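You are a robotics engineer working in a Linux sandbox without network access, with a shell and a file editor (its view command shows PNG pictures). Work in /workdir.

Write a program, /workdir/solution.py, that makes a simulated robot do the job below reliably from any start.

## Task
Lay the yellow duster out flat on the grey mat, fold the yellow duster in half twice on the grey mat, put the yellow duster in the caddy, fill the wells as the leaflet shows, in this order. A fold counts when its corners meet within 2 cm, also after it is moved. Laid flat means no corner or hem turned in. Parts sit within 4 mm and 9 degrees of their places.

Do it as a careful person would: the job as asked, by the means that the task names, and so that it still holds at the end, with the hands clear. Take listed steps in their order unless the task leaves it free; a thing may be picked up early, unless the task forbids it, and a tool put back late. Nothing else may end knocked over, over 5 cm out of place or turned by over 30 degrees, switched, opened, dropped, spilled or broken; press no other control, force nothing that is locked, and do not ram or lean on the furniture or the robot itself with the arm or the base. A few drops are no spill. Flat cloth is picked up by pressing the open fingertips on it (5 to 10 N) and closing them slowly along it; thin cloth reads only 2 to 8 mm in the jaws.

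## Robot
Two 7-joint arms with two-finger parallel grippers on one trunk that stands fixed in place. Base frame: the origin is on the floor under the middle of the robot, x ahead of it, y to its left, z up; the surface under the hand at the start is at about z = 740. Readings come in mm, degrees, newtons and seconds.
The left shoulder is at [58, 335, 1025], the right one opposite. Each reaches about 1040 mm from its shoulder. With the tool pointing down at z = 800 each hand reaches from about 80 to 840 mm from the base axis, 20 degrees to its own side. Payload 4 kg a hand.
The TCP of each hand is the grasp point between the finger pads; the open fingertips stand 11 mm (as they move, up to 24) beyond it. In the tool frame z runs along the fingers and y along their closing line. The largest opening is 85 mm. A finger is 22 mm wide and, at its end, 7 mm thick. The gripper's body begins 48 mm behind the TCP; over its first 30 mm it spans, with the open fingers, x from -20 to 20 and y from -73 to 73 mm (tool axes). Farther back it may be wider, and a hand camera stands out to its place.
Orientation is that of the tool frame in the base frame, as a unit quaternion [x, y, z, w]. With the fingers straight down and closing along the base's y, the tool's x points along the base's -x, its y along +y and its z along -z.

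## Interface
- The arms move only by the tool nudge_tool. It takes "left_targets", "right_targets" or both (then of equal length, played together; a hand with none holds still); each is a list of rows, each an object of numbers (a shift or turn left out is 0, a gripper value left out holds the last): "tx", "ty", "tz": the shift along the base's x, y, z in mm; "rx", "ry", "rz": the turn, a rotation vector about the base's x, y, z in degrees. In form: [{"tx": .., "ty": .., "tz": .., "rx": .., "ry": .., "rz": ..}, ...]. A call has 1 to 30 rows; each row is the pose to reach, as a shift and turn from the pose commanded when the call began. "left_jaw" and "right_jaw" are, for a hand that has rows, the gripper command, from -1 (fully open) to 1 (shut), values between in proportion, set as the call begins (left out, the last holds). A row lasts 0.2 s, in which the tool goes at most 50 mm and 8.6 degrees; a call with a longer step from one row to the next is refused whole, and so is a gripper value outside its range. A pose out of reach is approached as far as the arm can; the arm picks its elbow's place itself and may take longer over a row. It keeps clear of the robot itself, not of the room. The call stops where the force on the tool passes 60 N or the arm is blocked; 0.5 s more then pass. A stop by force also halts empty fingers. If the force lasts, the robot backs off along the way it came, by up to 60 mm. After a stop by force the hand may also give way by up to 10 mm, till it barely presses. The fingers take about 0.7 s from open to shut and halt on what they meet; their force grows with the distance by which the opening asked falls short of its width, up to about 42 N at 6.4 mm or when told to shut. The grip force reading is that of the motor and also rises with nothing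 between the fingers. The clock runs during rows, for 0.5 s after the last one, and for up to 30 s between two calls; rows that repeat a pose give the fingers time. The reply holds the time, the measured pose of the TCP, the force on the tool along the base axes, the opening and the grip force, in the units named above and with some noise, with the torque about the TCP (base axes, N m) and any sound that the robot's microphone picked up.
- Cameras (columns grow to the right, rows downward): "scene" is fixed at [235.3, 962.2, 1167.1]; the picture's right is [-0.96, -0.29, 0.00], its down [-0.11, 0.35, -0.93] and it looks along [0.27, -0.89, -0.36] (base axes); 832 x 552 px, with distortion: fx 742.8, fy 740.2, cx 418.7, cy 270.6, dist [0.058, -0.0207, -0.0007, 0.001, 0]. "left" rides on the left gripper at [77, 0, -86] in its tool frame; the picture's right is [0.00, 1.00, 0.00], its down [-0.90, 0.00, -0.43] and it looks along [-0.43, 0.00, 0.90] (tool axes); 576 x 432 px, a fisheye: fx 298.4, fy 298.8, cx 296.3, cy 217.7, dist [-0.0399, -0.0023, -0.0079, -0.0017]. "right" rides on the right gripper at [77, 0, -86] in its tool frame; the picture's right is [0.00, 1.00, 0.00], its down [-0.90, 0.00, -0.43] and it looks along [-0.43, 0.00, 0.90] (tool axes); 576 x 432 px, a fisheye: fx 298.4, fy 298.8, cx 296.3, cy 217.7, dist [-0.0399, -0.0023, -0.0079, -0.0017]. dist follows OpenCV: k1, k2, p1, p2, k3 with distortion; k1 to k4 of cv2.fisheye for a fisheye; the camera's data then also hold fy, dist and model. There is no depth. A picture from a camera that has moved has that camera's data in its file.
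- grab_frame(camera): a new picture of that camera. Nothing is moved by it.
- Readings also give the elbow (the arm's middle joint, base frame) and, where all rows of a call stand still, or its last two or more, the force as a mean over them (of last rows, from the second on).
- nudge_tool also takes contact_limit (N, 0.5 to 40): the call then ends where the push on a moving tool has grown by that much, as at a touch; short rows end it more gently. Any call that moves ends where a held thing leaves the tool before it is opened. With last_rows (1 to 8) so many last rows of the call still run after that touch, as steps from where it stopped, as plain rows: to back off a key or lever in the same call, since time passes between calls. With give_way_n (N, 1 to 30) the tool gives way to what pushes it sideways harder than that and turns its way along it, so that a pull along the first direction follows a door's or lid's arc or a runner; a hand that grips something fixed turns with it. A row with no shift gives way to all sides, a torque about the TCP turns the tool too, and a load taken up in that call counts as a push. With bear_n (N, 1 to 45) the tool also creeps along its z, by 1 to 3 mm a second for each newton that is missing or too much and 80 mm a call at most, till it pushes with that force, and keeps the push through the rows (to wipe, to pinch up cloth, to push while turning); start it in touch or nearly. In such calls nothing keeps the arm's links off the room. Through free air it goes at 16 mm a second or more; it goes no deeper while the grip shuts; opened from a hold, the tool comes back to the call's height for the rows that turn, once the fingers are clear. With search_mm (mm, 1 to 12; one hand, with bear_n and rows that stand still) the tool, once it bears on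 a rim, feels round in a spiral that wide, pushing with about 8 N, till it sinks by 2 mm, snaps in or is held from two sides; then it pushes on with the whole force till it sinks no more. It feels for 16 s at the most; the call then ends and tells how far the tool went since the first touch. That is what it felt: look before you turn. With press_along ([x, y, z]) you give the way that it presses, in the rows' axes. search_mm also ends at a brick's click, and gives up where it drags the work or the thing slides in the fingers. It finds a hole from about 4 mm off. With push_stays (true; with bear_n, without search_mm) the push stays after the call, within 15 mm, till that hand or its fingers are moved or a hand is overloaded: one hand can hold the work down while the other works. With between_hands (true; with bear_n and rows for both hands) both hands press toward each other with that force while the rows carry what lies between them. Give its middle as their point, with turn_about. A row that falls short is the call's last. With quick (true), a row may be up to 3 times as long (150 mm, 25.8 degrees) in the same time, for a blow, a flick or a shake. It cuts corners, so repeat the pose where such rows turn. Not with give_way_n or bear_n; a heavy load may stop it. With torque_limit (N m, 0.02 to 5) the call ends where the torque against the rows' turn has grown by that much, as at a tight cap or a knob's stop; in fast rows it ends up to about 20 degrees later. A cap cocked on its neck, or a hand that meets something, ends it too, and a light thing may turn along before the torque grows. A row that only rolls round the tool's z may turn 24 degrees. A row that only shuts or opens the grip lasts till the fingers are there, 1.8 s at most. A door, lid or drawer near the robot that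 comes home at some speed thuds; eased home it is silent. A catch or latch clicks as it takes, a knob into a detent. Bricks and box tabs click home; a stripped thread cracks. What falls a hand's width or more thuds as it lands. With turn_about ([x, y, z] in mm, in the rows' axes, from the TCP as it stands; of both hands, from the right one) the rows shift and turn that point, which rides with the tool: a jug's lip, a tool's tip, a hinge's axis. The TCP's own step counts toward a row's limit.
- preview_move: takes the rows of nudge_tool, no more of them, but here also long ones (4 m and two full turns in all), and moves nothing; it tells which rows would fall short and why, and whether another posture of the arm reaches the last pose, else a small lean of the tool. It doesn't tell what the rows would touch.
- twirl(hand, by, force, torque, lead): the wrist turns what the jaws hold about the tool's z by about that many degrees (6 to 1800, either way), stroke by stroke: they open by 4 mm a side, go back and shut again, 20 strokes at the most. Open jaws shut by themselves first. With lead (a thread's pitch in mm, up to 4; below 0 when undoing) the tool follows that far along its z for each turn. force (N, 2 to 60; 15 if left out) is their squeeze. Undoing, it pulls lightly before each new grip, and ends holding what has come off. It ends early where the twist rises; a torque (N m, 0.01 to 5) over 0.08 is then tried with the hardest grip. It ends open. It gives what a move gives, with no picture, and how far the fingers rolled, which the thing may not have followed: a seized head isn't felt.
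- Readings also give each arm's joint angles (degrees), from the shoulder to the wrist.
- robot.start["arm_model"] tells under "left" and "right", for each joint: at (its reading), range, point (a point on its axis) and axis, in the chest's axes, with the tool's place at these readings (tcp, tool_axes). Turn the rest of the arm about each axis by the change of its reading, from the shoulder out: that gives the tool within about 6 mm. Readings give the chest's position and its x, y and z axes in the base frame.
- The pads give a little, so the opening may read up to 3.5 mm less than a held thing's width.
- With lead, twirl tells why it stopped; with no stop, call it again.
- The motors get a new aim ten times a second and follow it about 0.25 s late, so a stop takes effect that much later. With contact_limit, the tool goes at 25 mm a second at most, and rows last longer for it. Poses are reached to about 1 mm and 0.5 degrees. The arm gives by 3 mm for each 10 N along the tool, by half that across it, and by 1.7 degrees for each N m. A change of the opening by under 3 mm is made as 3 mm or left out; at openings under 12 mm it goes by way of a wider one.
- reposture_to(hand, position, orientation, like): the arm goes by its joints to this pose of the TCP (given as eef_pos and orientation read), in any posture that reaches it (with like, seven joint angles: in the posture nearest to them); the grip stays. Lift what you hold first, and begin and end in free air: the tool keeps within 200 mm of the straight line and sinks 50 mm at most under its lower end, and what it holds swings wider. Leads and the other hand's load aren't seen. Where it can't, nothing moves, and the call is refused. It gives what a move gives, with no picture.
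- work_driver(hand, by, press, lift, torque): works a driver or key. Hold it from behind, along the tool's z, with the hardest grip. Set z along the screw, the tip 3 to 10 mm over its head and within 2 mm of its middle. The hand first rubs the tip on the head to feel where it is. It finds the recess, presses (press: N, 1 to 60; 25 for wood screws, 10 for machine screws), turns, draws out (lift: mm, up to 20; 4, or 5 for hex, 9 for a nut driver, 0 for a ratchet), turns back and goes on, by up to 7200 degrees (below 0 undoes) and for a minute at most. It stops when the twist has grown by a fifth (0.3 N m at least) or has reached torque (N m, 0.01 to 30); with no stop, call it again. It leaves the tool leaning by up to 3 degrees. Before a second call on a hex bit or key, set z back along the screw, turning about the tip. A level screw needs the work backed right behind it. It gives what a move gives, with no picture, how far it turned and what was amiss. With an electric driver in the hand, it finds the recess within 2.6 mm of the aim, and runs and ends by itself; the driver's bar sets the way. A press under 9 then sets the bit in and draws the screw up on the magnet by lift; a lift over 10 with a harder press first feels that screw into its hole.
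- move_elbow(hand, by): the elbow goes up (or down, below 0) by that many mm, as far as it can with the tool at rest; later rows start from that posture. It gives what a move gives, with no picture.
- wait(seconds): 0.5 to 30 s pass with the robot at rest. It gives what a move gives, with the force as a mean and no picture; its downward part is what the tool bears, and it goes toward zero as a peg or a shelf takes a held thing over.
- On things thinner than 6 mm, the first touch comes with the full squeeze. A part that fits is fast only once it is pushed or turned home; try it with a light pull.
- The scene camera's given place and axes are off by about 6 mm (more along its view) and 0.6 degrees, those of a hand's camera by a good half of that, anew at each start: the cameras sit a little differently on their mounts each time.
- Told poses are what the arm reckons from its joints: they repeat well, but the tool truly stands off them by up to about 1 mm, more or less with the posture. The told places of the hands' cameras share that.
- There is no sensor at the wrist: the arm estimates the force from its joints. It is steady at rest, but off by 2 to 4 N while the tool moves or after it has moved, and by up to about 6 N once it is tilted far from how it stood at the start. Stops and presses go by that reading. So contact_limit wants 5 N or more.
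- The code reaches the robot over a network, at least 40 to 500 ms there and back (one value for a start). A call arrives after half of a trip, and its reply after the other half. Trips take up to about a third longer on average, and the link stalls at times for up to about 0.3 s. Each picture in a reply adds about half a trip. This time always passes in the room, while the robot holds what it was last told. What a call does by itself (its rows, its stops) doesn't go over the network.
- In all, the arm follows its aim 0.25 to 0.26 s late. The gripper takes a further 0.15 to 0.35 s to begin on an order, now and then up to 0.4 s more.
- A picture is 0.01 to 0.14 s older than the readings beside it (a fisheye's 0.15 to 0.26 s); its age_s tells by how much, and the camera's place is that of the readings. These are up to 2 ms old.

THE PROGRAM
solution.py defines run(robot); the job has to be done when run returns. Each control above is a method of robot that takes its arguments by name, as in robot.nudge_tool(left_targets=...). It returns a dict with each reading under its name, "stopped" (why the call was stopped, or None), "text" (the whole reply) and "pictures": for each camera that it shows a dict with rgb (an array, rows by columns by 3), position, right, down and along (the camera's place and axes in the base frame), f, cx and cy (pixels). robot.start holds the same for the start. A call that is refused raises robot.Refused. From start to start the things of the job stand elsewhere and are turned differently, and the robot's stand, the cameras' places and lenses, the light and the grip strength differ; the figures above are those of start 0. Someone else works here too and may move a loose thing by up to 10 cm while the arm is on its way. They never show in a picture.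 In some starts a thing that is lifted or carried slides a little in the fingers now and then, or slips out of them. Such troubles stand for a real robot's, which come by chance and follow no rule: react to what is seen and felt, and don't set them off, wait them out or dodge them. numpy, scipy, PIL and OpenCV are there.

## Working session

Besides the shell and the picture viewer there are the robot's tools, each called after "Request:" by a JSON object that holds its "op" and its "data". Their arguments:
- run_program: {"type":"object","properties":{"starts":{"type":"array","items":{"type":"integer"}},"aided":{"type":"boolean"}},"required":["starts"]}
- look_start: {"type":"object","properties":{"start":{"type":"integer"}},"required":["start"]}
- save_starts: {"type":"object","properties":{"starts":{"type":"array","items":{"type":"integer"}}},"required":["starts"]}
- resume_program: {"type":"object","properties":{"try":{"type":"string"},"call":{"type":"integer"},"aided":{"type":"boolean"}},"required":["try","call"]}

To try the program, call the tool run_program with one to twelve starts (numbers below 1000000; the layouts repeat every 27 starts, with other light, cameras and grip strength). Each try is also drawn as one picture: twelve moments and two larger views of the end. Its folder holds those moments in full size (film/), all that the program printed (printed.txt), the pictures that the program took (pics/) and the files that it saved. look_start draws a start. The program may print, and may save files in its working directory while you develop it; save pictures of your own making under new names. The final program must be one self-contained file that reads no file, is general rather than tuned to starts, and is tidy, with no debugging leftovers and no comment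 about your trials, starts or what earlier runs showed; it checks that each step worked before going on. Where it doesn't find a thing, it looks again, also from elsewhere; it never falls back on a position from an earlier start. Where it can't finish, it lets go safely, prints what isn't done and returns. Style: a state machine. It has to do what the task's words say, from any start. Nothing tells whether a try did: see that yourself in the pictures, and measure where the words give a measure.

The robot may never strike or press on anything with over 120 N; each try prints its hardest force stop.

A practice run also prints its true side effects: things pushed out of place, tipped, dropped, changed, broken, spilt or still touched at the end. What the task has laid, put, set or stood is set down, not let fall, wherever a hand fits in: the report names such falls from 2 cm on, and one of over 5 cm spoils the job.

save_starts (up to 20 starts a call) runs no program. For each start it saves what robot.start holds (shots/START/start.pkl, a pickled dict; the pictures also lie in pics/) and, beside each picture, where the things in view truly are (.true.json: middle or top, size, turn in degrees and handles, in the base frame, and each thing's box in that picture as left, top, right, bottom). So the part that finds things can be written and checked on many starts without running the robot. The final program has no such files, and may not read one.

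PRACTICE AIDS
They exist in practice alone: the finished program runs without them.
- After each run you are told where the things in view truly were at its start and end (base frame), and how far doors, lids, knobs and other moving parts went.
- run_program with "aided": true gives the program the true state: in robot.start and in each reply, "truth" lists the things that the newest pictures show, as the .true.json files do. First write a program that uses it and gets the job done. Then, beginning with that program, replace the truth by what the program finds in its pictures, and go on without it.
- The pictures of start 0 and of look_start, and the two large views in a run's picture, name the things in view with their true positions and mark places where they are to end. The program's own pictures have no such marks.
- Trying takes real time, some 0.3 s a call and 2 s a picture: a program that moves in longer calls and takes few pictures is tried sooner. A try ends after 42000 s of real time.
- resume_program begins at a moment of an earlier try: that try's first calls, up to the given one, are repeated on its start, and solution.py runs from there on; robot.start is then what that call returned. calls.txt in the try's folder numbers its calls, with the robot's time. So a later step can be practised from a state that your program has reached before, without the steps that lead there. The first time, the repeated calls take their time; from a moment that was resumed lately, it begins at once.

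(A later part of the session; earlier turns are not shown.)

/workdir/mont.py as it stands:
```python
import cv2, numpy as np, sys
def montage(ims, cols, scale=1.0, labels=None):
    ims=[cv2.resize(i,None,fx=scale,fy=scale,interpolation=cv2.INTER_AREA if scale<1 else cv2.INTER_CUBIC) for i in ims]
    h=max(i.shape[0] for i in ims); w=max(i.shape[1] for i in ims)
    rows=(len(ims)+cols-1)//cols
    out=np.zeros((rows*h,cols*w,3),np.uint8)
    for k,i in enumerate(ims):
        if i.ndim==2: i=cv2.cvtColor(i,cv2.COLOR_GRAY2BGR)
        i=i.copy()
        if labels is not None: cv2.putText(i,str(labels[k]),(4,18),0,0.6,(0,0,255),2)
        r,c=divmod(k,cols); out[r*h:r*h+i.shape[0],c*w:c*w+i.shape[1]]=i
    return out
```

View /workdir/v/scene0.png

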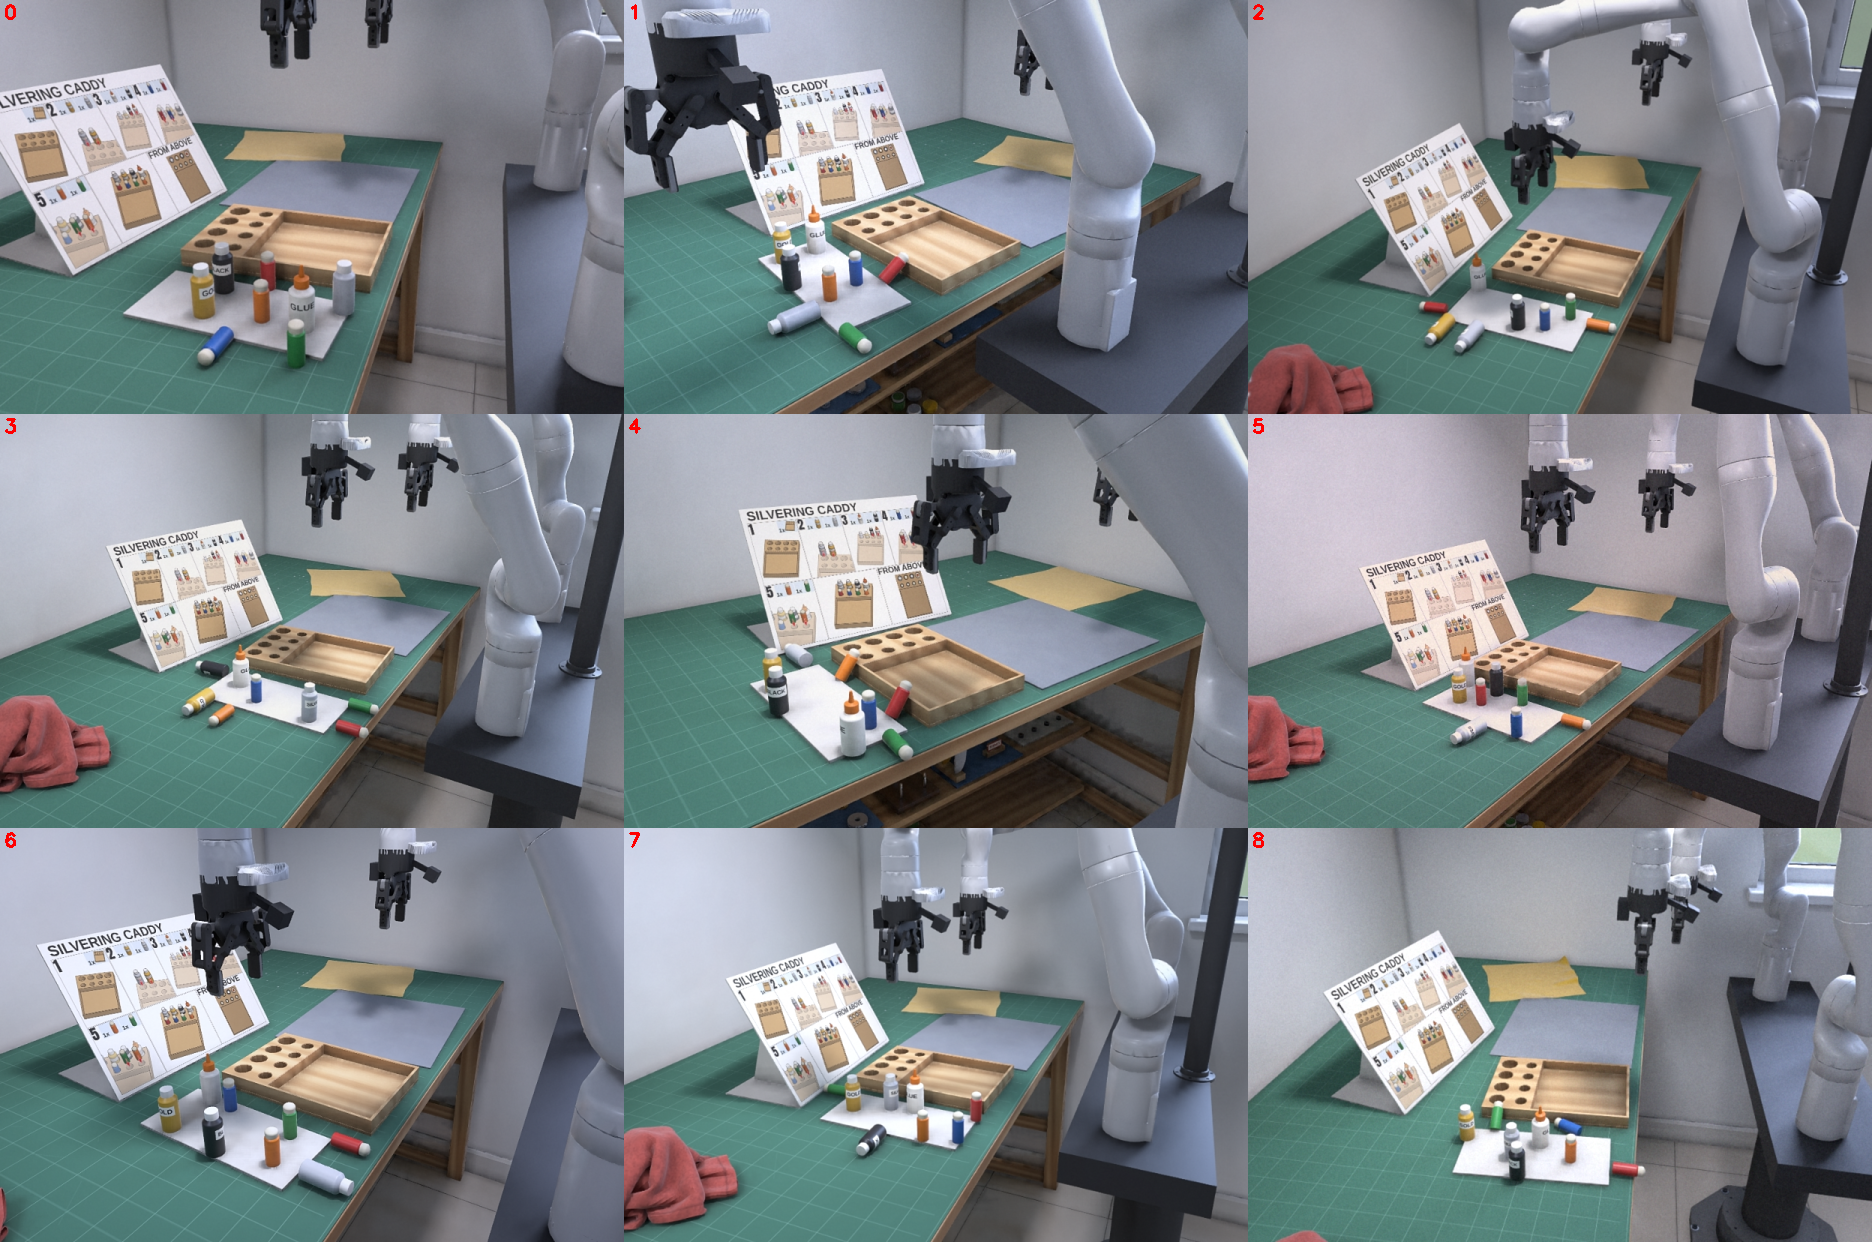

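View /workdir/v/scene1.png

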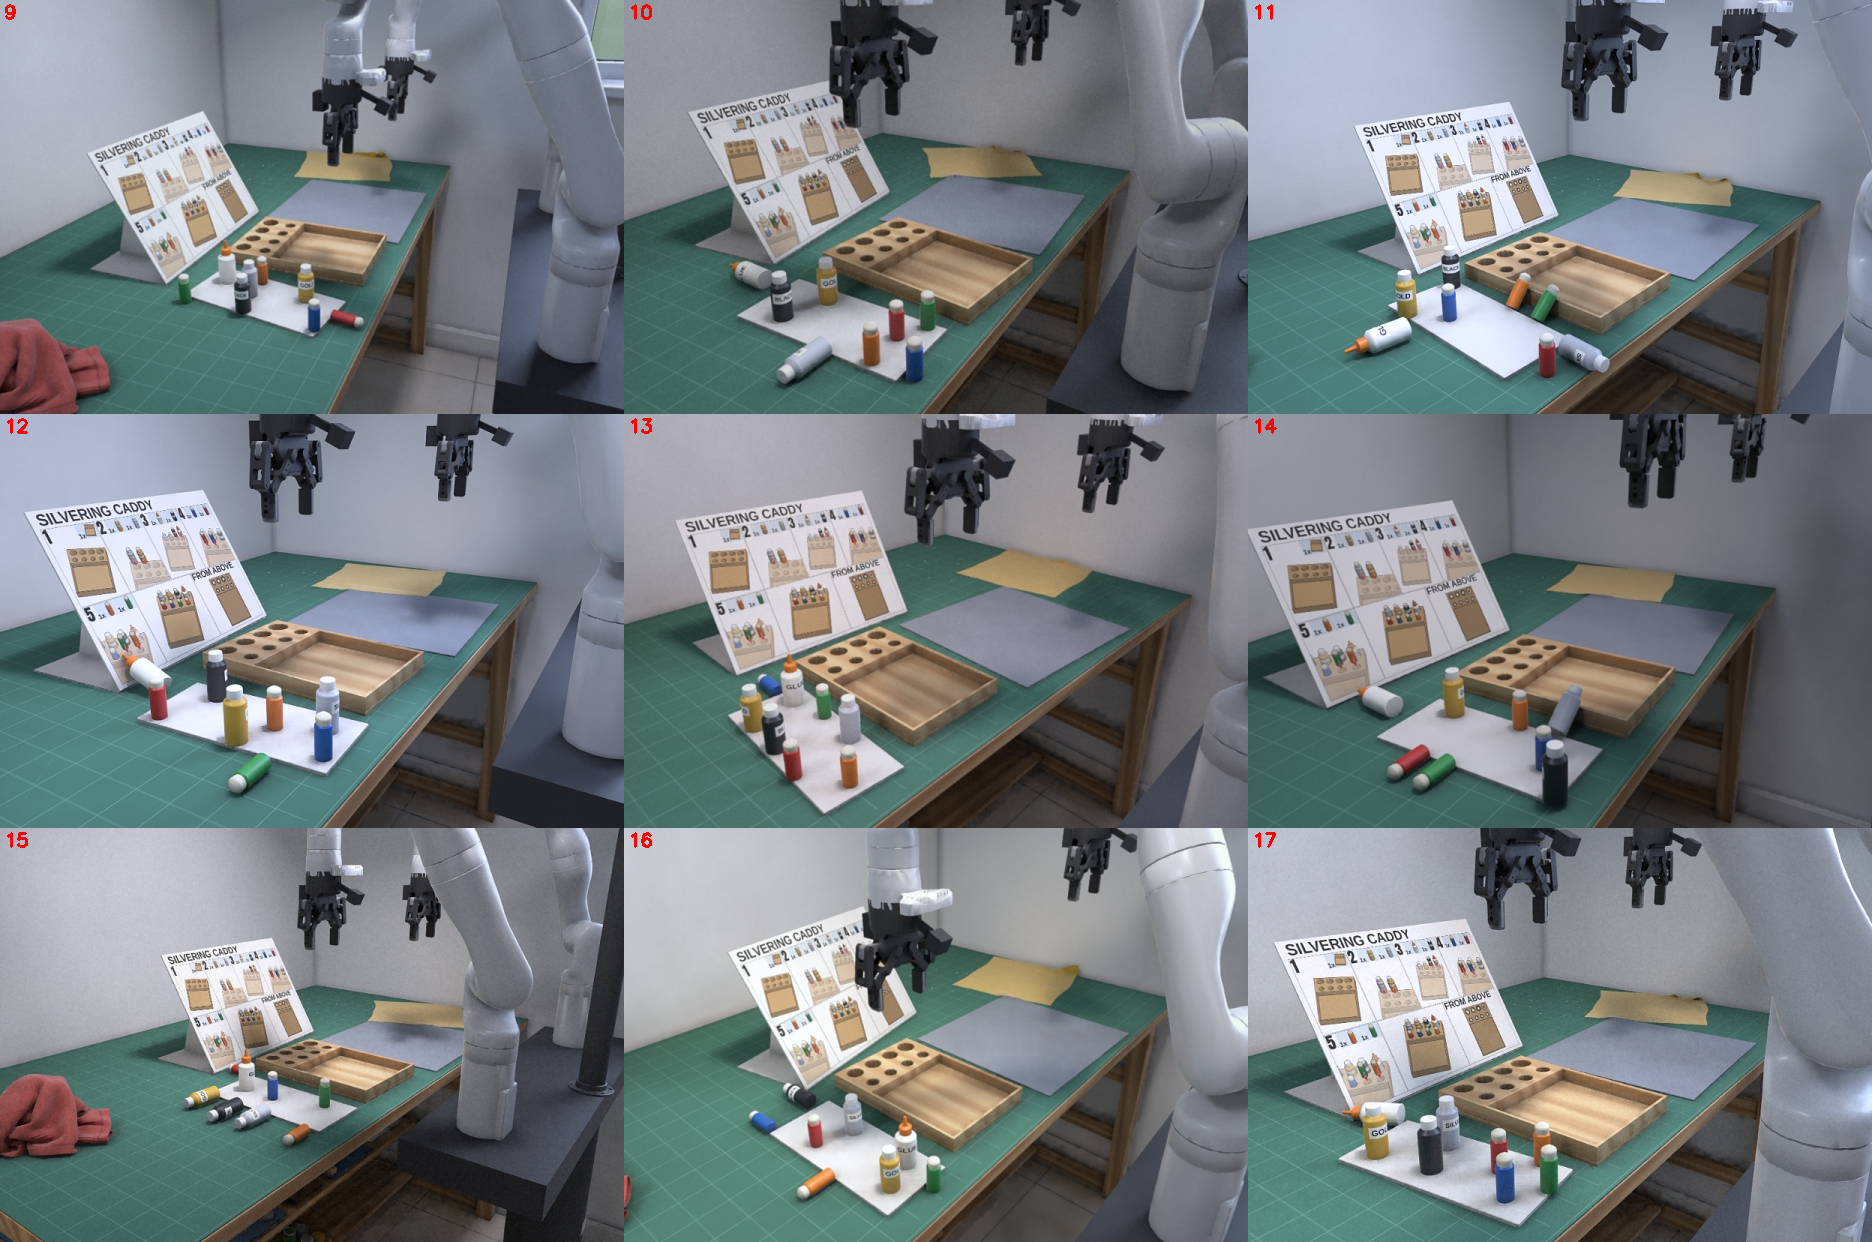

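View /workdir/v/scene2.png

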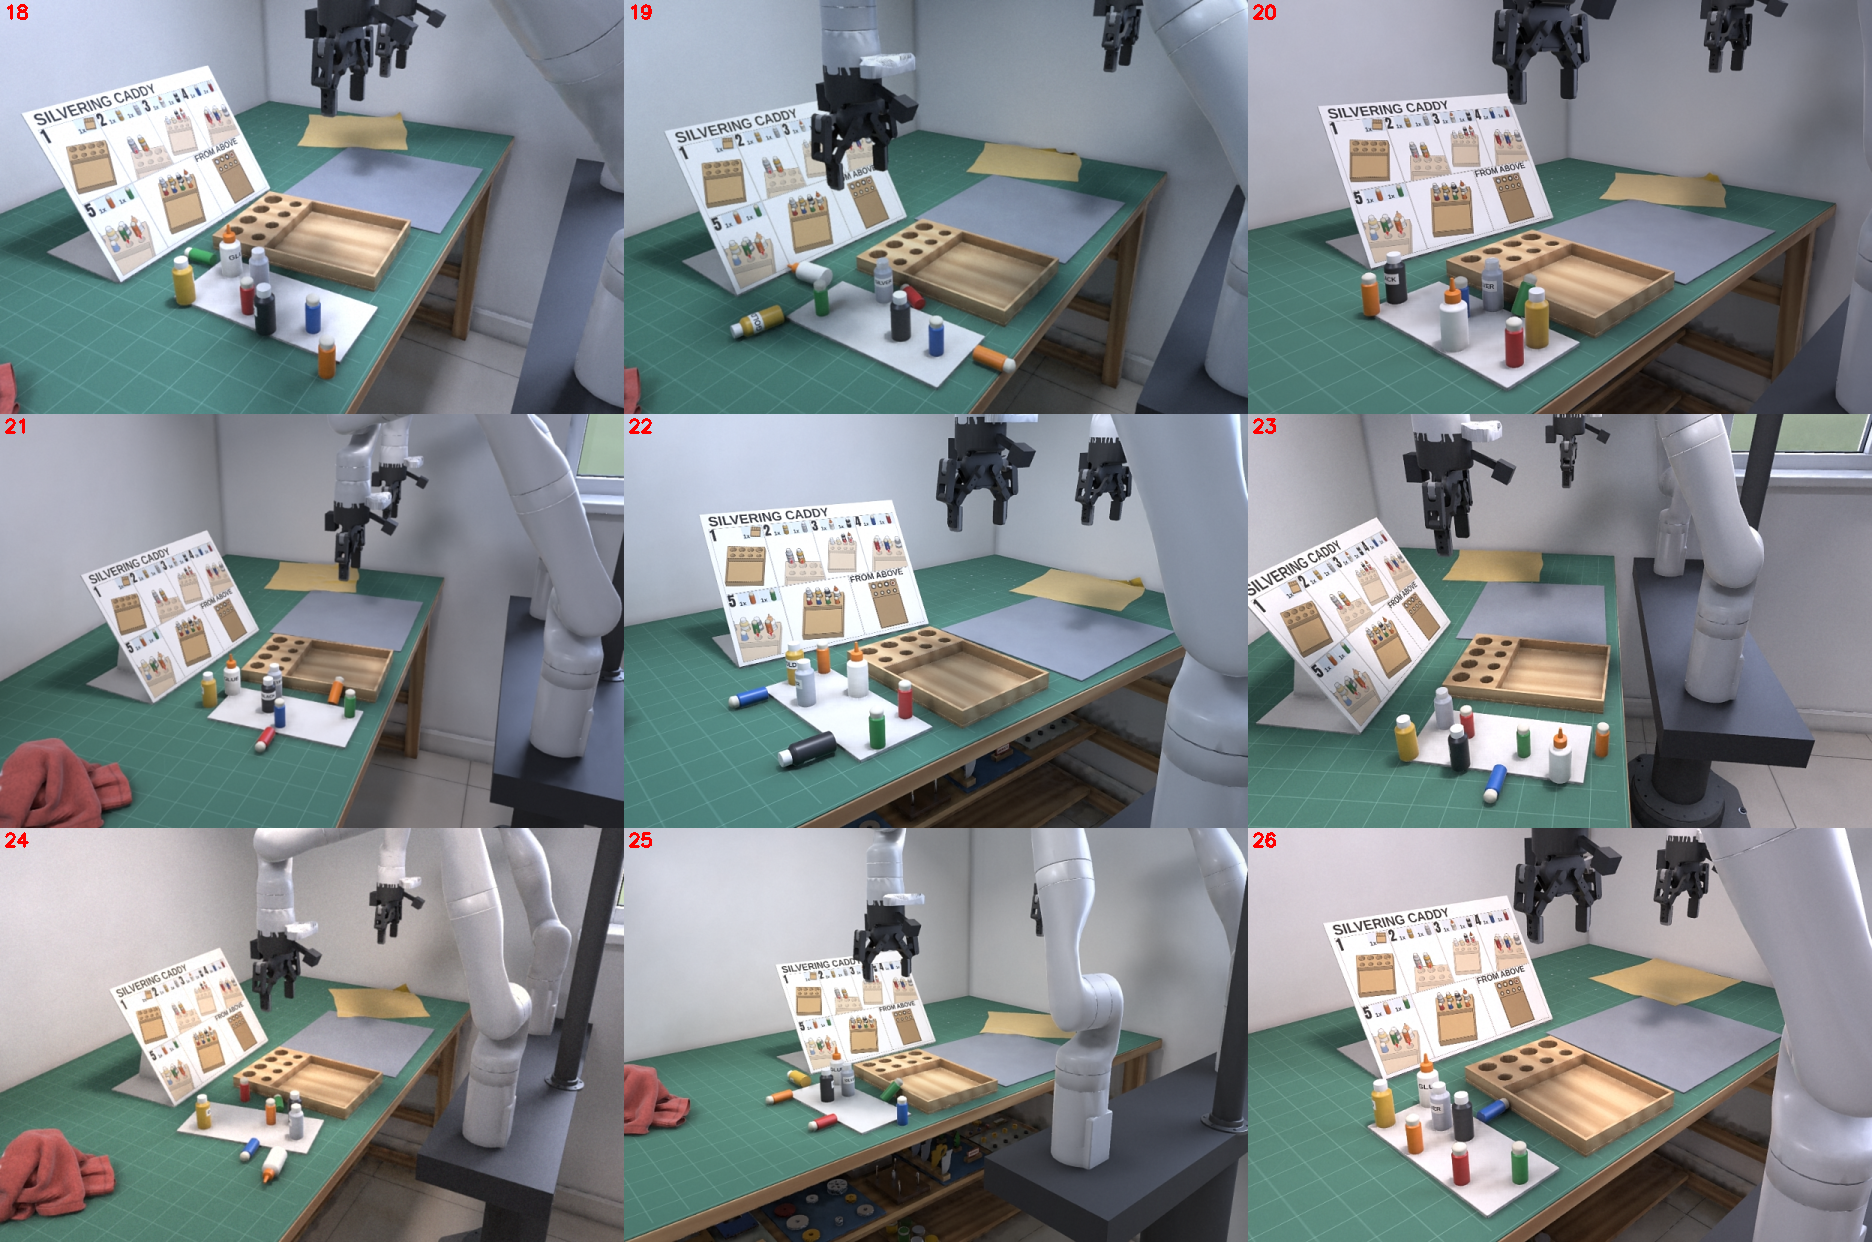

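```bash
cd /workdir; python3 -c "
from mont import *
for cam in ['left','right']:
  for n,rng in enumerate([range(0,12),range(12,27)]):
    ims=[cv2.imread(f'shots/{s}/pics/000_{cam}.png') for s in rng]
    cv2.imwrite(f'v/{cam}{n}.png',montage(ims,4,0.85,list(rng)))
"
cat > truth.py <<'E'
import json, pickle, numpy as np
def things(s):
    out={}
    for c in ['scene','left','right']:
        for t in json.load(open(f'shots/{s}/pics/000_{c}.true.json'))['things']:
            k=t['name']+('_top' if 'top' in t else '')
            out.setdefault(k,t)
    return out
E
python3 -c "
from truth import *
for s in range(29):
    T=things(s); st=pickle.load(open(f'shots/{s}/start.pkl','rb'))
    d=T['yellow duster']
    print(s,'dust',d['own_corners'],d['lies_open'],d['top_z'])
    print('   mat',T['grey mat']['centre'],T['grey mat']['yaw'],T['grey mat']['size'],'caddy',T['caddy']['centre'],T['caddy']['yaw'],T['caddy']['size'],'board',T['bottle board']['centre'],T['bottle board']['yaw'], 'L',st['left_eef_pos'],'R',st['right_eef_pos'], st['chest position'])
    print('   ',[ (k.split()[0],[int(x) for x in t['centre']],int(t['tilt'])) for k,t in T.items() if 'paint' in k or 'glue' in k], [k for k in T if not any(w in k for w in ['paint','glue','mat','caddy','board','duster'])])
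"
```

```text
0 dust [[927.0, -582.0, 741.0], [858.0, -287.0, 742.0], [561.0, -350.0, 744.0], [630.0, -644.0, 738.0]] 1.0 746.0
   mat [545.0, -170.0, 742.0] -91.0 [360.0, 360.0, 4.0] caddy [515.0, 158.0, 755.0] -89.0 [206.0, 310.0, 30.0] board [523.0, 361.0, 743.0] -93.0 L [476.9, 259.6, 1080.2] R [438.4, -138.4, 1064.6] [0.1, -0.0, 1024.9]
    [('silver', [384, 324, 783], 0), ('gold', [563, 388, 783], 0), ('black', [565, 322, 783], 0), ('white', [426, 380, 792], 0), ('red', [505, 299, 776], 0), ('blue', [513, 457, 751], 90), ('green', [411, 445, 770], 0), ('orange', [483, 378, 776], 0)] []
1 dust [[812.0, -406.0, 741.0], [704.0, -124.0, 742.0], [419.0, -227.0, 741.0], [527.0, -496.0, 724.0]] 1.0 746.0
   mat [445.0, -8.0, 742.0] -94.0 [360.0, 360.0, 4.0] caddy [430.0, 320.0, 755.0] -90.0 [206.0, 310.0, 30.0] board [441.0, 526.0, 743.0] -95.0 L [281.4, 751.0, 1035.2] R [456.4, -54.7, 990.1] [0.1, 0.1, 1024.7]
    [('silver', [367, 637, 755], 90), ('gold', [548, 549, 783], 0), ('black', [460, 585, 783], 0), ('white', [543, 485, 792], 0), ('red', [366, 445, 766], 55), ('blue', [396, 503, 776], 0), ('green', [268, 599, 751], 90), ('orange', [386, 562, 776], 0)] []
2 dust [[855.0, -491.0, 741.0], [731.0, -215.0, 745.0], [452.0, -335.0, 741.0], [577.0, -594.0, 723.0]] 1.0 746.0
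   mat [545.0, -109.0, 742.0] -89.0 [360.0, 360.0, 4.0] caddy [508.0, 209.0, 755.0] -90.0 [206.0, 310.0, 30.0] board [538.0, 422.0, 743.0] -89.0 L [530.3, 347.0, 1007.9] R [428.5, -168.0, 1081.5] [0.0, 0.2, 1024.8]
    [('silver', [593, 531, 755], 90), ('gold', [659, 533, 755], 90), ('black', [522, 455, 783], 0), ('white', [668, 364, 792], 0), ('red', [717, 472, 751], 90), ('blue', [469, 439, 776], 0), ('green', [434, 388, 776], 0), ('orange', [363, 394, 751], 90)] []
3 dust [[882.0, -410.0, 741.0], [727.0, -151.0, 742.0], [464.0, -300.0, 741.0], [616.0, -549.0, 727.0]] 1.0 746.0
   mat [488.0, -52.0, 742.0] -92.0 [360.0, 360.0, 4.0] caddy [487.0, 264.0, 755.0] -87.0 [206.0, 310.0, 30.0] board [480.0, 470.0, 743.0] -90.0 L [464.1, 282.3, 1086.9] R [373.7, -42.1, 1077.1] [0.1, 0.1, 1024.7]
    [('silver', [381, 506, 783], 0), ('gold', [594, 572, 755], 90), ('black', [663, 438, 755], 90), ('white', [572, 455, 792], 0), ('red', [291, 506, 751], 90), ('blue', [506, 497, 776], 0), ('green', [305, 419, 751], 90), ('orange', [529, 586, 751], 90)] []
4 dust [[994.0, -533.0, 741.0], [1001.0, -231.0, 742.0], [698.0, -218.0, 741.0], [691.0, -520.0, 741.0]] 1.0 743.0
   mat [635.0, -36.0, 742.0] -90.0 [360.0, 360.0, 4.0] caddy [630.0, 270.0, 755.0] -90.0 [206.0, 310.0, 30.0] board [630.0, 470.0, 743.0] -90.0 L [509.7, 295.9, 983.1] R [527.5, -131.6, 999.6] [-0.0, -0.2, 1024.6]
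    [('silver', [824, 425, 755], 90), ('gold', [724, 511, 783], 0), ('black', [653, 533, 783], 0), ('white', [486, 496, 792], 0), ('red', [534, 386, 770], 35), ('blue', [526, 446, 776], 0), ('green', [452, 444, 751], 90), ('orange', [694, 387, 770], 36)] []
5 dust [[849.0, -437.0, 741.0], [784.0, -142.0, 742.0], [486.0, -201.0, 741.0], [551.0, -496.0, 737.0]] 1.0 746.0
   mat [533.0, -8.0, 742.0] -90.0 [360.0, 360.0, 4.0] caddy [548.0, 316.0, 755.0] -87.0 [206.0, 310.0, 30.0] board [530.0, 520.0, 743.0] -90.0 L [451.9, 424.8, 1088.4] R [453.3, -78.0, 1054.1] [-0.0, 0.0, 1024.7]
    [('silver', [499, 631, 755], 90), ('gold', [613, 535, 783], 0), ('black', [568, 466, 783], 0), ('white', [656, 466, 792], 0), ('red', [564, 521, 776], 0), ('blue', [422, 580, 776], 0), ('green', [491, 473, 776], 0), ('orange', [350, 482, 751], 90)] []
6 dust [[910.0, -591.0, 741.0], [846.0, -295.0, 742.0], [548.0, -355.0, 741.0], [613.0, -649.0, 736.0]] 1.0 746.0
   mat [541.0, -152.0, 742.0] -86.0 [360.0, 360.0, 4.0] caddy [516.0, 169.0, 755.0] -92.0 [206.0, 310.0, 30.0] board [560.0, 376.0, 743.0] -93.0 L [564.6, 332.4, 987.2] R [517.9, -164.7, 989.6] [0.2, 0.1, 1024.7]
    [('silver', [371, 411, 755], 90), ('gold', [651, 418, 783], 0), ('black', [549, 432, 783], 0), ('white', [650, 322, 792], 0), ('red', [376, 324, 751], 90), ('blue', [602, 330, 776], 0), ('green', [472, 345, 776], 0), ('orange', [459, 411, 776], 0)] []
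7 dust [[878.0, -463.0, 741.0], [801.0, -171.0, 742.0], [506.0, -242.0, 741.0], [583.0, -535.0, 740.0]] 1.0 746.0
   mat [482.0, -50.0, 742.0] -92.0 [360.0, 360.0, 4.0] caddy [486.0, 275.0, 755.0] -91.0 [206.0, 310.0, 30.0] board [480.0, 470.0, 743.0] -90.0 L [503.1, 395.4, 1026.6] R [534.9, -95.4, 983.1] [0.1, 0.1, 1024.8]
    [('silver', [515, 438, 783], 0), ('gold', [584, 473, 783], 0), ('black', [482, 582, 755], 90), ('white', [464, 429, 792], 0), ('red', [337, 417, 776], 0), ('blue', [340, 508, 776], 0), ('green', [662, 419, 751], 90), ('orange', [402, 527, 776], 0)] []
8 dust [[1006.0, -414.0, 741.0], [899.0, -131.0, 742.0], [618.0, -244.0, 741.0], [726.0, -499.0, 765.0]] 1.0 765.0
   mat [632.0, -6.0, 742.0] -91.0 [360.0, 360.0, 4.0] caddy [610.0, 313.0, 755.0] -87.0 [206.0, 310.0, 30.0] board [624.0, 524.0, 743.0] -87.0 L [451.5, 303.0, 1074.0] R [374.6, -33.6, 1023.3] [-0.2, 0.2, 1024.9]
    [('silver', [665, 536, 783], 0), ('gold', [767, 495, 783], 0), ('black', [643, 586, 783], 0), ('white', [618, 492, 792], 0), ('red', [442, 541, 751], 90), ('blue', [574, 434, 751], 90), ('green', [720, 442, 766], 54), ('orange', [553, 528, 776], 0)] []
9 dust [[901.0, -626.0, 741.0], [831.0, -332.0, 742.0], [535.0, -398.0, 741.0], [627.0, -639.0, 768.0]] 1.0 768.0
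   mat [588.0, -142.0, 742.0] -90.0 [360.0, 360.0, 4.0] caddy [588.0, 159.0, 755.0] -90.0 [206.0, 310.0, 30.0] board [598.0, 376.0, 743.0] -99.0 L [495.5, 223.5, 1004.7] R [489.6, -235.1, 992.6] [-0.3, -0.0, 1024.9]
    [('silver', [627, 378, 783], 0), ('gold', [518, 357, 783], 0), ('black', [614, 430, 783], 0), ('white', [695, 343, 792], 0), ('red', [422, 399, 751], 90), ('blue', [469, 442, 776], 0), ('green', [737, 434, 770], 0), ('orange', [625, 327, 776], 0)] []
10 dust [[900.0, -426.0, 741.0], [719.0, -183.0, 742.0], [473.0, -359.0, 741.0], [657.0, -496.0, 749.0]] 1.0 751.0
   mat [497.0, -66.0, 742.0] -87.0 [360.0, 360.0, 4.0] caddy [460.0, 258.0, 755.0] -96.0 [206.0, 310.0, 30.0] board [480.0, 470.0, 743.0] -90.0 L [464.7, 388.7, 1045.5] R [442.4, -124.9, 1073.8] [0.1, -0.1, 1024.8]
    [('silver', [453, 573, 755], 90), ('gold', [533, 435, 783], 0), ('black', [560, 504, 783], 0), ('white', [701, 447, 757], 90), ('red', [385, 460, 776], 0), ('blue', [322, 512, 770], 0), ('green', [361, 417, 776], 0), ('orange', [383, 521, 776], 0)] []
11 dust [[940.0, -536.0, 741.0], [815.0, -261.0, 742.0], [538.0, -385.0, 741.0], [680.0, -540.0, 749.0]] 0.98 754.0
   mat [595.0, -100.0, 742.0] -86.0 [360.0, 360.0, 4.0] caddy [580.0, 220.0, 755.0] -90.0 [206.0, 310.0, 30.0] board [595.0, 422.0, 743.0] -93.0 L [472.0, 268.4, 1070.1] R [442.1, -125.6, 1059.9] [0.0, -0.1, 1024.8]
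    [('silver', [399, 395, 755], 90), ('gold', [690, 477, 783], 0), ('black', [715, 368, 783], 0), ('white', [648, 558, 757], 90), ('red', [423, 445, 770], 0), ('blue', [628, 443, 776], 0), ('green', [520, 338, 769], 41), ('orange', [580, 337, 770], 37)] []
12 dust [[828.0, -436.0, 741.0], [778.0, -138.0, 742.0], [478.0, -182.0, 745.0], [528.0, -480.0, 741.0]] 1.0 746.0
   mat [490.0, -22.0, 742.0] -88.0 [360.0, 360.0, 4.0] caddy [495.0, 320.0, 755.0] -93.0 [206.0, 310.0, 30.0] board [468.0, 528.0, 743.0] -87.0 L [486.5, 398.3, 1014.5] R [376.2, 7.0, 1010.6] [-0.2, 0.0, 1024.7]
    [('silver', [365, 499, 783], 0), ('gold', [452, 580, 783], 0), ('black', [551, 500, 783], 0), ('white', [679, 522, 772], 69), ('red', [583, 584, 776], 0), ('blue', [338, 558, 776], 0), ('green', [390, 636, 751], 90), ('orange', [429, 528, 776], 0)] []
13 dust [[957.0, -493.0, 739.0], [923.0, -192.0, 742.0], [622.0, -225.0, 741.0], [667.0, -494.0, 704.0]] 1.0 747.0
   mat [592.0, -7.0, 742.0] -94.0 [360.0, 360.0, 4.0] caddy [609.0, 335.0, 755.0] -90.0 [206.0, 310.0, 30.0] board [577.0, 536.0, 743.0] -94.0 L [472.2, 344.4, 1050.3] R [454.6, -66.6, 1029.1] [-0.2, -0.0, 1024.8]
    [('silver', [532, 494, 783], 0), ('gold', [663, 577, 783], 0), ('black', [592, 584, 783], 0), ('white', [680, 496, 792], 0), ('red', [523, 599, 776], 0), ('blue', [754, 498, 751], 90), ('green', [609, 486, 776], 0), ('orange', [456, 556, 776], 0)] []
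14 dust [[1011.0, -545.0, 741.0], [949.0, -252.0, 742.0], [652.0, -308.0, 741.0], [714.0, -597.0, 732.0]] 1.0 747.0
   mat [641.0, -110.0, 742.0] -87.0 [360.0, 360.0, 4.0] caddy [626.0, 207.0, 755.0] -90.0 [206.0, 310.0, 30.0] board [630.0, 420.0, 743.0] -90.0 L [454.1, 298.3, 1081.9] R [443.5, -123.9, 1071.9] [0.1, -0.1, 1025.0]
    [('silver', [556, 330, 773], 54), ('gold', [720, 382, 783], 0), ('black', [487, 478, 783], 0), ('white', [847, 419, 757], 90), ('red', [684, 515, 751], 90), ('blue', [531, 432, 776], 0), ('green', [641, 515, 751], 90), ('orange', [612, 366, 776], 0)] []
15 dust [[748.0, -438.0, 741.0], [611.0, -168.0, 745.0], [339.0, -302.0, 741.0], [476.0, -543.0, 709.0]] 1.0 746.0
   mat [432.0, -71.0, 742.0] -90.0 [360.0, 360.0, 4.0] caddy [441.0, 262.0, 755.0] -91.0 [206.0, 310.0, 30.0] board [430.0, 470.0, 743.0] -90.0 L [461.2, 287.8, 1049.1] R [375.8, -23.3, 1043.6] [-0.1, -0.1, 1024.8]
    [('silver', [408, 580, 755], 90), ('gold', [551, 576, 755], 90), ('black', [471, 590, 755], 90), ('white', [524, 471, 792], 0), ('red', [610, 406, 751], 90), ('blue', [447, 476, 776], 0), ('green', [341, 441, 776], 0), ('orange', [302, 582, 751], 90)] []
16 dust [[926.0, -468.0, 741.0], [873.0, -170.0, 742.0], [576.0, -224.0, 741.0], [635.0, -499.0, 765.0]] 1.0 765.0
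   mat [533.0, -19.0, 742.0] -92.0 [360.0, 360.0, 4.0] caddy [552.0, 310.0, 755.0] -91.0 [206.0, 310.0, 30.0] board [530.0, 520.0, 743.0] -90.0 L [501.7, 428.7, 1006.0] R [454.0, -76.2, 1085.0] [0.2, -0.1, 1024.9]
    [('silver', [565, 488, 783], 0), ('gold', [420, 543, 783], 0), ('black', [724, 488, 755], 90), ('white', [438, 489, 792], 0), ('red', [587, 552, 776], 0), ('blue', [709, 578, 751], 90), ('green', [372, 499, 770], 0), ('orange', [509, 615, 751], 90)] []
17 dust [[869.0, -579.0, 741.0], [741.0, -304.0, 742.0], [464.0, -428.0, 741.0], [603.0, -600.0, 746.0]] 1.0 752.0
   mat [495.0, -171.0, 742.0] -88.0 [360.0, 360.0, 4.0] caddy [480.0, 170.0, 755.0] -90.0 [206.0, 310.0, 30.0] board [477.0, 387.0, 743.0] -82.0 L [495.6, 221.9, 1052.5] R [510.4, -185.8, 1050.3] [-0.1, -0.0, 1024.7]
    [('silver', [516, 360, 783], 0), ('gold', [577, 432, 783], 0), ('black', [488, 414, 783], 0), ('white', [672, 373, 757], 90), ('red', [415, 364, 776], 0), ('blue', [369, 404, 776], 0), ('green', [338, 359, 776], 0), ('orange', [382, 317, 776], 0)] []
18 dust [[964.0, -493.0, 741.0], [844.0, -215.0, 742.0], [563.0, -330.0, 741.0], [687.0, -599.0, 760.0]] 1.0 760.0
   mat [533.0, -101.0, 742.0] -90.0 [360.0, 360.0, 4.0] caddy [553.0, 214.0, 755.0] -87.0 [206.0, 310.0, 30.0] board [515.0, 409.0, 743.0] -90.0 L [464.2, 283.2, 1037.3] R [534.8, -99.0, 1007.1] [0.1, 0.2, 1024.8]
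    [('silver', [551, 393, 783], 0), ('gold', [638, 469, 783], 0), ('black', [491, 468, 783], 0), ('white', [620, 376, 792], 0), ('red', [536, 446, 776], 0), ('blue', [432, 436, 776], 0), ('green', [698, 368, 751], 90), ('orange', [379, 495, 770], 0)] []
19 dust [[893.0, -461.0, 741.0], [796.0, -174.0, 742.0], [508.0, -271.0, 741.0], [620.0, -462.0, 753.0]] 0.99 753.0
   mat [545.0, -10.0, 742.0] -91.0 [360.0, 360.0, 4.0] caddy [527.0, 307.0, 755.0] -91.0 [206.0, 310.0, 30.0] board [530.0, 520.0, 743.0] -90.0 L [558.7, 519.0, 993.5] R [375.5, -25.6, 1088.4] [-0.2, -0.2, 1024.9]
    [('silver', [575, 460, 783], 0), ('gold', [688, 628, 755], 90), ('black', [490, 525, 783], 0), ('white', [737, 480, 757], 90), ('red', [538, 433, 751], 90), ('blue', [425, 527, 776], 0), ('green', [632, 546, 776], 0), ('orange', [345, 501, 751], 90)] []
20 dust [[923.0, -394.0, 741.0], [782.0, -126.0, 742.0], [512.0, -264.0, 741.0], [663.0, -499.0, 749.0]] 1.0 762.0
   mat [543.0, 10.0, 742.0] -92.0 [360.0, 360.0, 4.0] caddy [530.0, 320.0, 755.0] -90.0 [206.0, 310.0, 30.0] board [523.0, 515.0, 743.0] -90.0 L [452.7, 434.3, 1057.0] R [453.8, -73.4, 1074.3] [-0.2, 0.0, 1024.7]
    [('silver', [534, 457, 783], 0), ('gold', [417, 489, 783], 0), ('black', [659, 534, 783], 0), ('white', [492, 560, 792], 0), ('red', [406, 540, 776], 0), ('blue', [545, 505, 776], 0), ('green', [491, 435, 772], 30), ('orange', [651, 580, 776], 0)] []
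21 dust [[990.0, -552.0, 741.0], [924.0, -257.0, 742.0], [630.0, -328.0, 741.0], [709.0, -598.0, 719.0]] 1.0 750.0
   mat [588.0, -125.0, 742.0] -89.0 [360.0, 360.0, 4.0] caddy [567.0, 212.0, 755.0] -88.0 [206.0, 310.0, 30.0] board [568.0, 420.0, 743.0] -90.0 L [500.6, 211.1, 998.4] R [505.8, -198.8, 1023.3] [0.1, 0.1, 1024.6]
    [('silver', [618, 361, 783], 0), ('gold', [736, 431, 777], 0), ('black', [607, 417, 783], 0), ('white', [710, 378, 792], 0), ('red', [569, 523, 751], 90), ('blue', [563, 462, 776], 0), ('green', [445, 383, 776], 0), ('orange', [489, 330, 768], 46)] []
22 dust [[966.0, -560.0, 741.0], [877.0, -271.0, 742.0], [585.0, -356.0, 741.0], [685.0, -599.0, 763.0]] 1.0 763.0
   mat [595.0, -124.0, 742.0] -86.0 [360.0, 360.0, 4.0] caddy [577.0, 216.0, 755.0] -88.0 [206.0, 310.0, 30.0] board [587.0, 419.0, 743.0] -88.0 L [499.3, 213.7, 1030.6] R [523.2, -144.8, 997.0] [-0.1, -0.2, 1024.8]
    [('silver', [631, 457, 783], 0), ('gold', [711, 435, 783], 0), ('black', [493, 527, 755], 90), ('white', [606, 376, 792], 0), ('red', [495, 362, 776], 0), ('blue', [698, 525, 751], 90), ('green', [453, 441, 776], 0), ('orange', [720, 377, 776], 0)] []
23 dust [[802.0, -477.0, 741.0], [772.0, -176.0, 742.0], [470.0, -201.0, 741.0], [502.0, -496.0, 728.0]] 1.0 743.0
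   mat [445.0, 0.0, 742.0] -89.0 [360.0, 360.0, 4.0] caddy [416.0, 316.0, 755.0] -94.0 [206.0, 310.0, 30.0] board [439.0, 525.0, 743.0] -95.0 L [510.2, 457.8, 1075.3] R [374.0, -39.2, 1079.4] [-0.1, 0.1, 1024.7]
    [('silver', [545, 493, 783], 0), ('gold', [581, 569, 783], 0), ('black', [492, 583, 783], 0), ('white', [336, 591, 792], 0), ('red', [499, 515, 776], 0), ('blue', [430, 621, 751], 90), ('green', [398, 551, 776], 0), ('orange', [272, 530, 770], 0)] []
24 dust [[796.0, -381.0, 741.0], [632.0, -127.0, 746.0], [374.0, -287.0, 741.0], [536.0, -499.0, 769.0]] 1.0 769.0
   mat [502.0, 1.0, 742.0] -89.0 [360.0, 360.0, 4.0] caddy [496.0, 312.0, 755.0] -92.0 [206.0, 310.0, 30.0] board [510.0, 541.0, 743.0] -78.0 L [481.5, 465.9, 1018.1] R [454.6, -71.6, 1040.7] [0.2, 0.1, 1024.8]
    [('silver', [402, 532, 783], 0), ('gold', [596, 593, 783], 0), ('black', [432, 487, 783], 0), ('white', [382, 658, 757], 90), ('red', [590, 451, 770], 0), ('blue', [457, 626, 751], 90), ('green', [504, 441, 751], 90), ('orange', [477, 514, 776], 0)] []
25 dust [[927.0, -333.0, 741.0], [737.0, -97.0, 743.0], [498.0, -284.0, 741.0], [687.0, -499.0, 765.0]] 1.0 765.0
   mat [545.0, -1.0, 742.0] -91.0 [360.0, 360.0, 4.0] caddy [522.0, 312.0, 755.0] -92.0 [206.0, 310.0, 30.0] board [531.0, 524.0, 743.0] -87.0 L [458.3, 452.0, 1035.2] R [454.6, -72.7, 1087.9] [0.1, -0.0, 1024.8]
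    [('silver', [568, 494, 783], 0), ('gold', [720, 540, 755], 90), ('black', [570, 546, 783], 0), ('white', [646, 474, 792], 0), ('red', [464, 620, 751], 90), ('blue', [372, 488, 770], 0), ('green', [480, 433, 768], 45), ('orange', [645, 626, 751], 90)] []
26 dust [[909.0, -593.0, 740.0], [921.0, -291.0, 742.0], [618.0, -273.0, 745.0], [606.0, -575.0, 741.0]] 1.0 746.0
   mat [544.0, -118.0, 742.0] -92.0 [360.0, 360.0, 4.0] caddy [516.0, 212.0, 755.0] -93.0 [206.0, 310.0, 30.0] board [515.0, 438.0, 743.0] -88.0 L [473.5, 266.8, 1047.8] R [529.9, -121.0, 1000.7] [0.1, -0.2, 1024.8]
    [('silver', [574, 425, 783], 0), ('gold', [643, 483, 783], 0), ('black', [526, 419, 783], 0), ('white', [647, 400, 792], 0), ('red', [443, 482, 776], 0), ('blue', [548, 344, 751], 89), ('green', [390, 426, 776], 0), ('orange', [547, 488, 776], 0)] []
27 dust [[927.0, -582.0, 741.0], [858.0, -287.0, 742.0], [562.0, -350.0, 744.0], [630.0, -644.0, 738.0]] 1.0 746.0
   mat [545.0, -169.0, 742.0] -91.0 [360.0, 360.0, 4.0] caddy [515.0, 159.0, 755.0] -89.0 [206.0, 310.0, 30.0] board [523.0, 361.0, 743.0] -93.0 L [498.9, 215.2, 1029.7] R [423.2, -180.5, 1077.9] [0.0, -0.0, 1025.0]
    [('silver', [384, 324, 783], 0), ('gold', [563, 388, 783], 0), ('black', [565, 322, 783], 0), ('white', [426, 380, 792], 0), ('red', [505, 299, 776], 0), ('blue', [513, 457, 751], 90), ('green', [411, 445, 770], 0), ('orange', [483, 378, 776], 0)] []
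28 dust [[812.0, -406.0, 741.0], [704.0, -124.0, 742.0], [419.0, -227.0, 741.0], [527.0, -496.0, 724.0]] 1.0 746.0
   mat [445.0, -8.0, 742.0] -94.0 [360.0, 360.0, 4.0] caddy [430.0, 320.0, 755.0] -90.0 [206.0, 310.0, 30.0] board [441.0, 526.0, 743.0] -95.0 L [410.3, 357.0, 1085.3] R [455.5, -63.0, 1005.3] [-0.1, 0.1, 1024.7]
    [('silver', [367, 637, 755], 90), ('gold', [548, 549, 783], 0), ('black', [460, 585, 783], 0), ('white', [543, 485, 792], 0), ('red', [366, 445, 766], 55), ('blue', [396, 503, 776], 0), ('green', [268, 599, 751], 90), ('orange', [386, 562, 776], 0)] []
```

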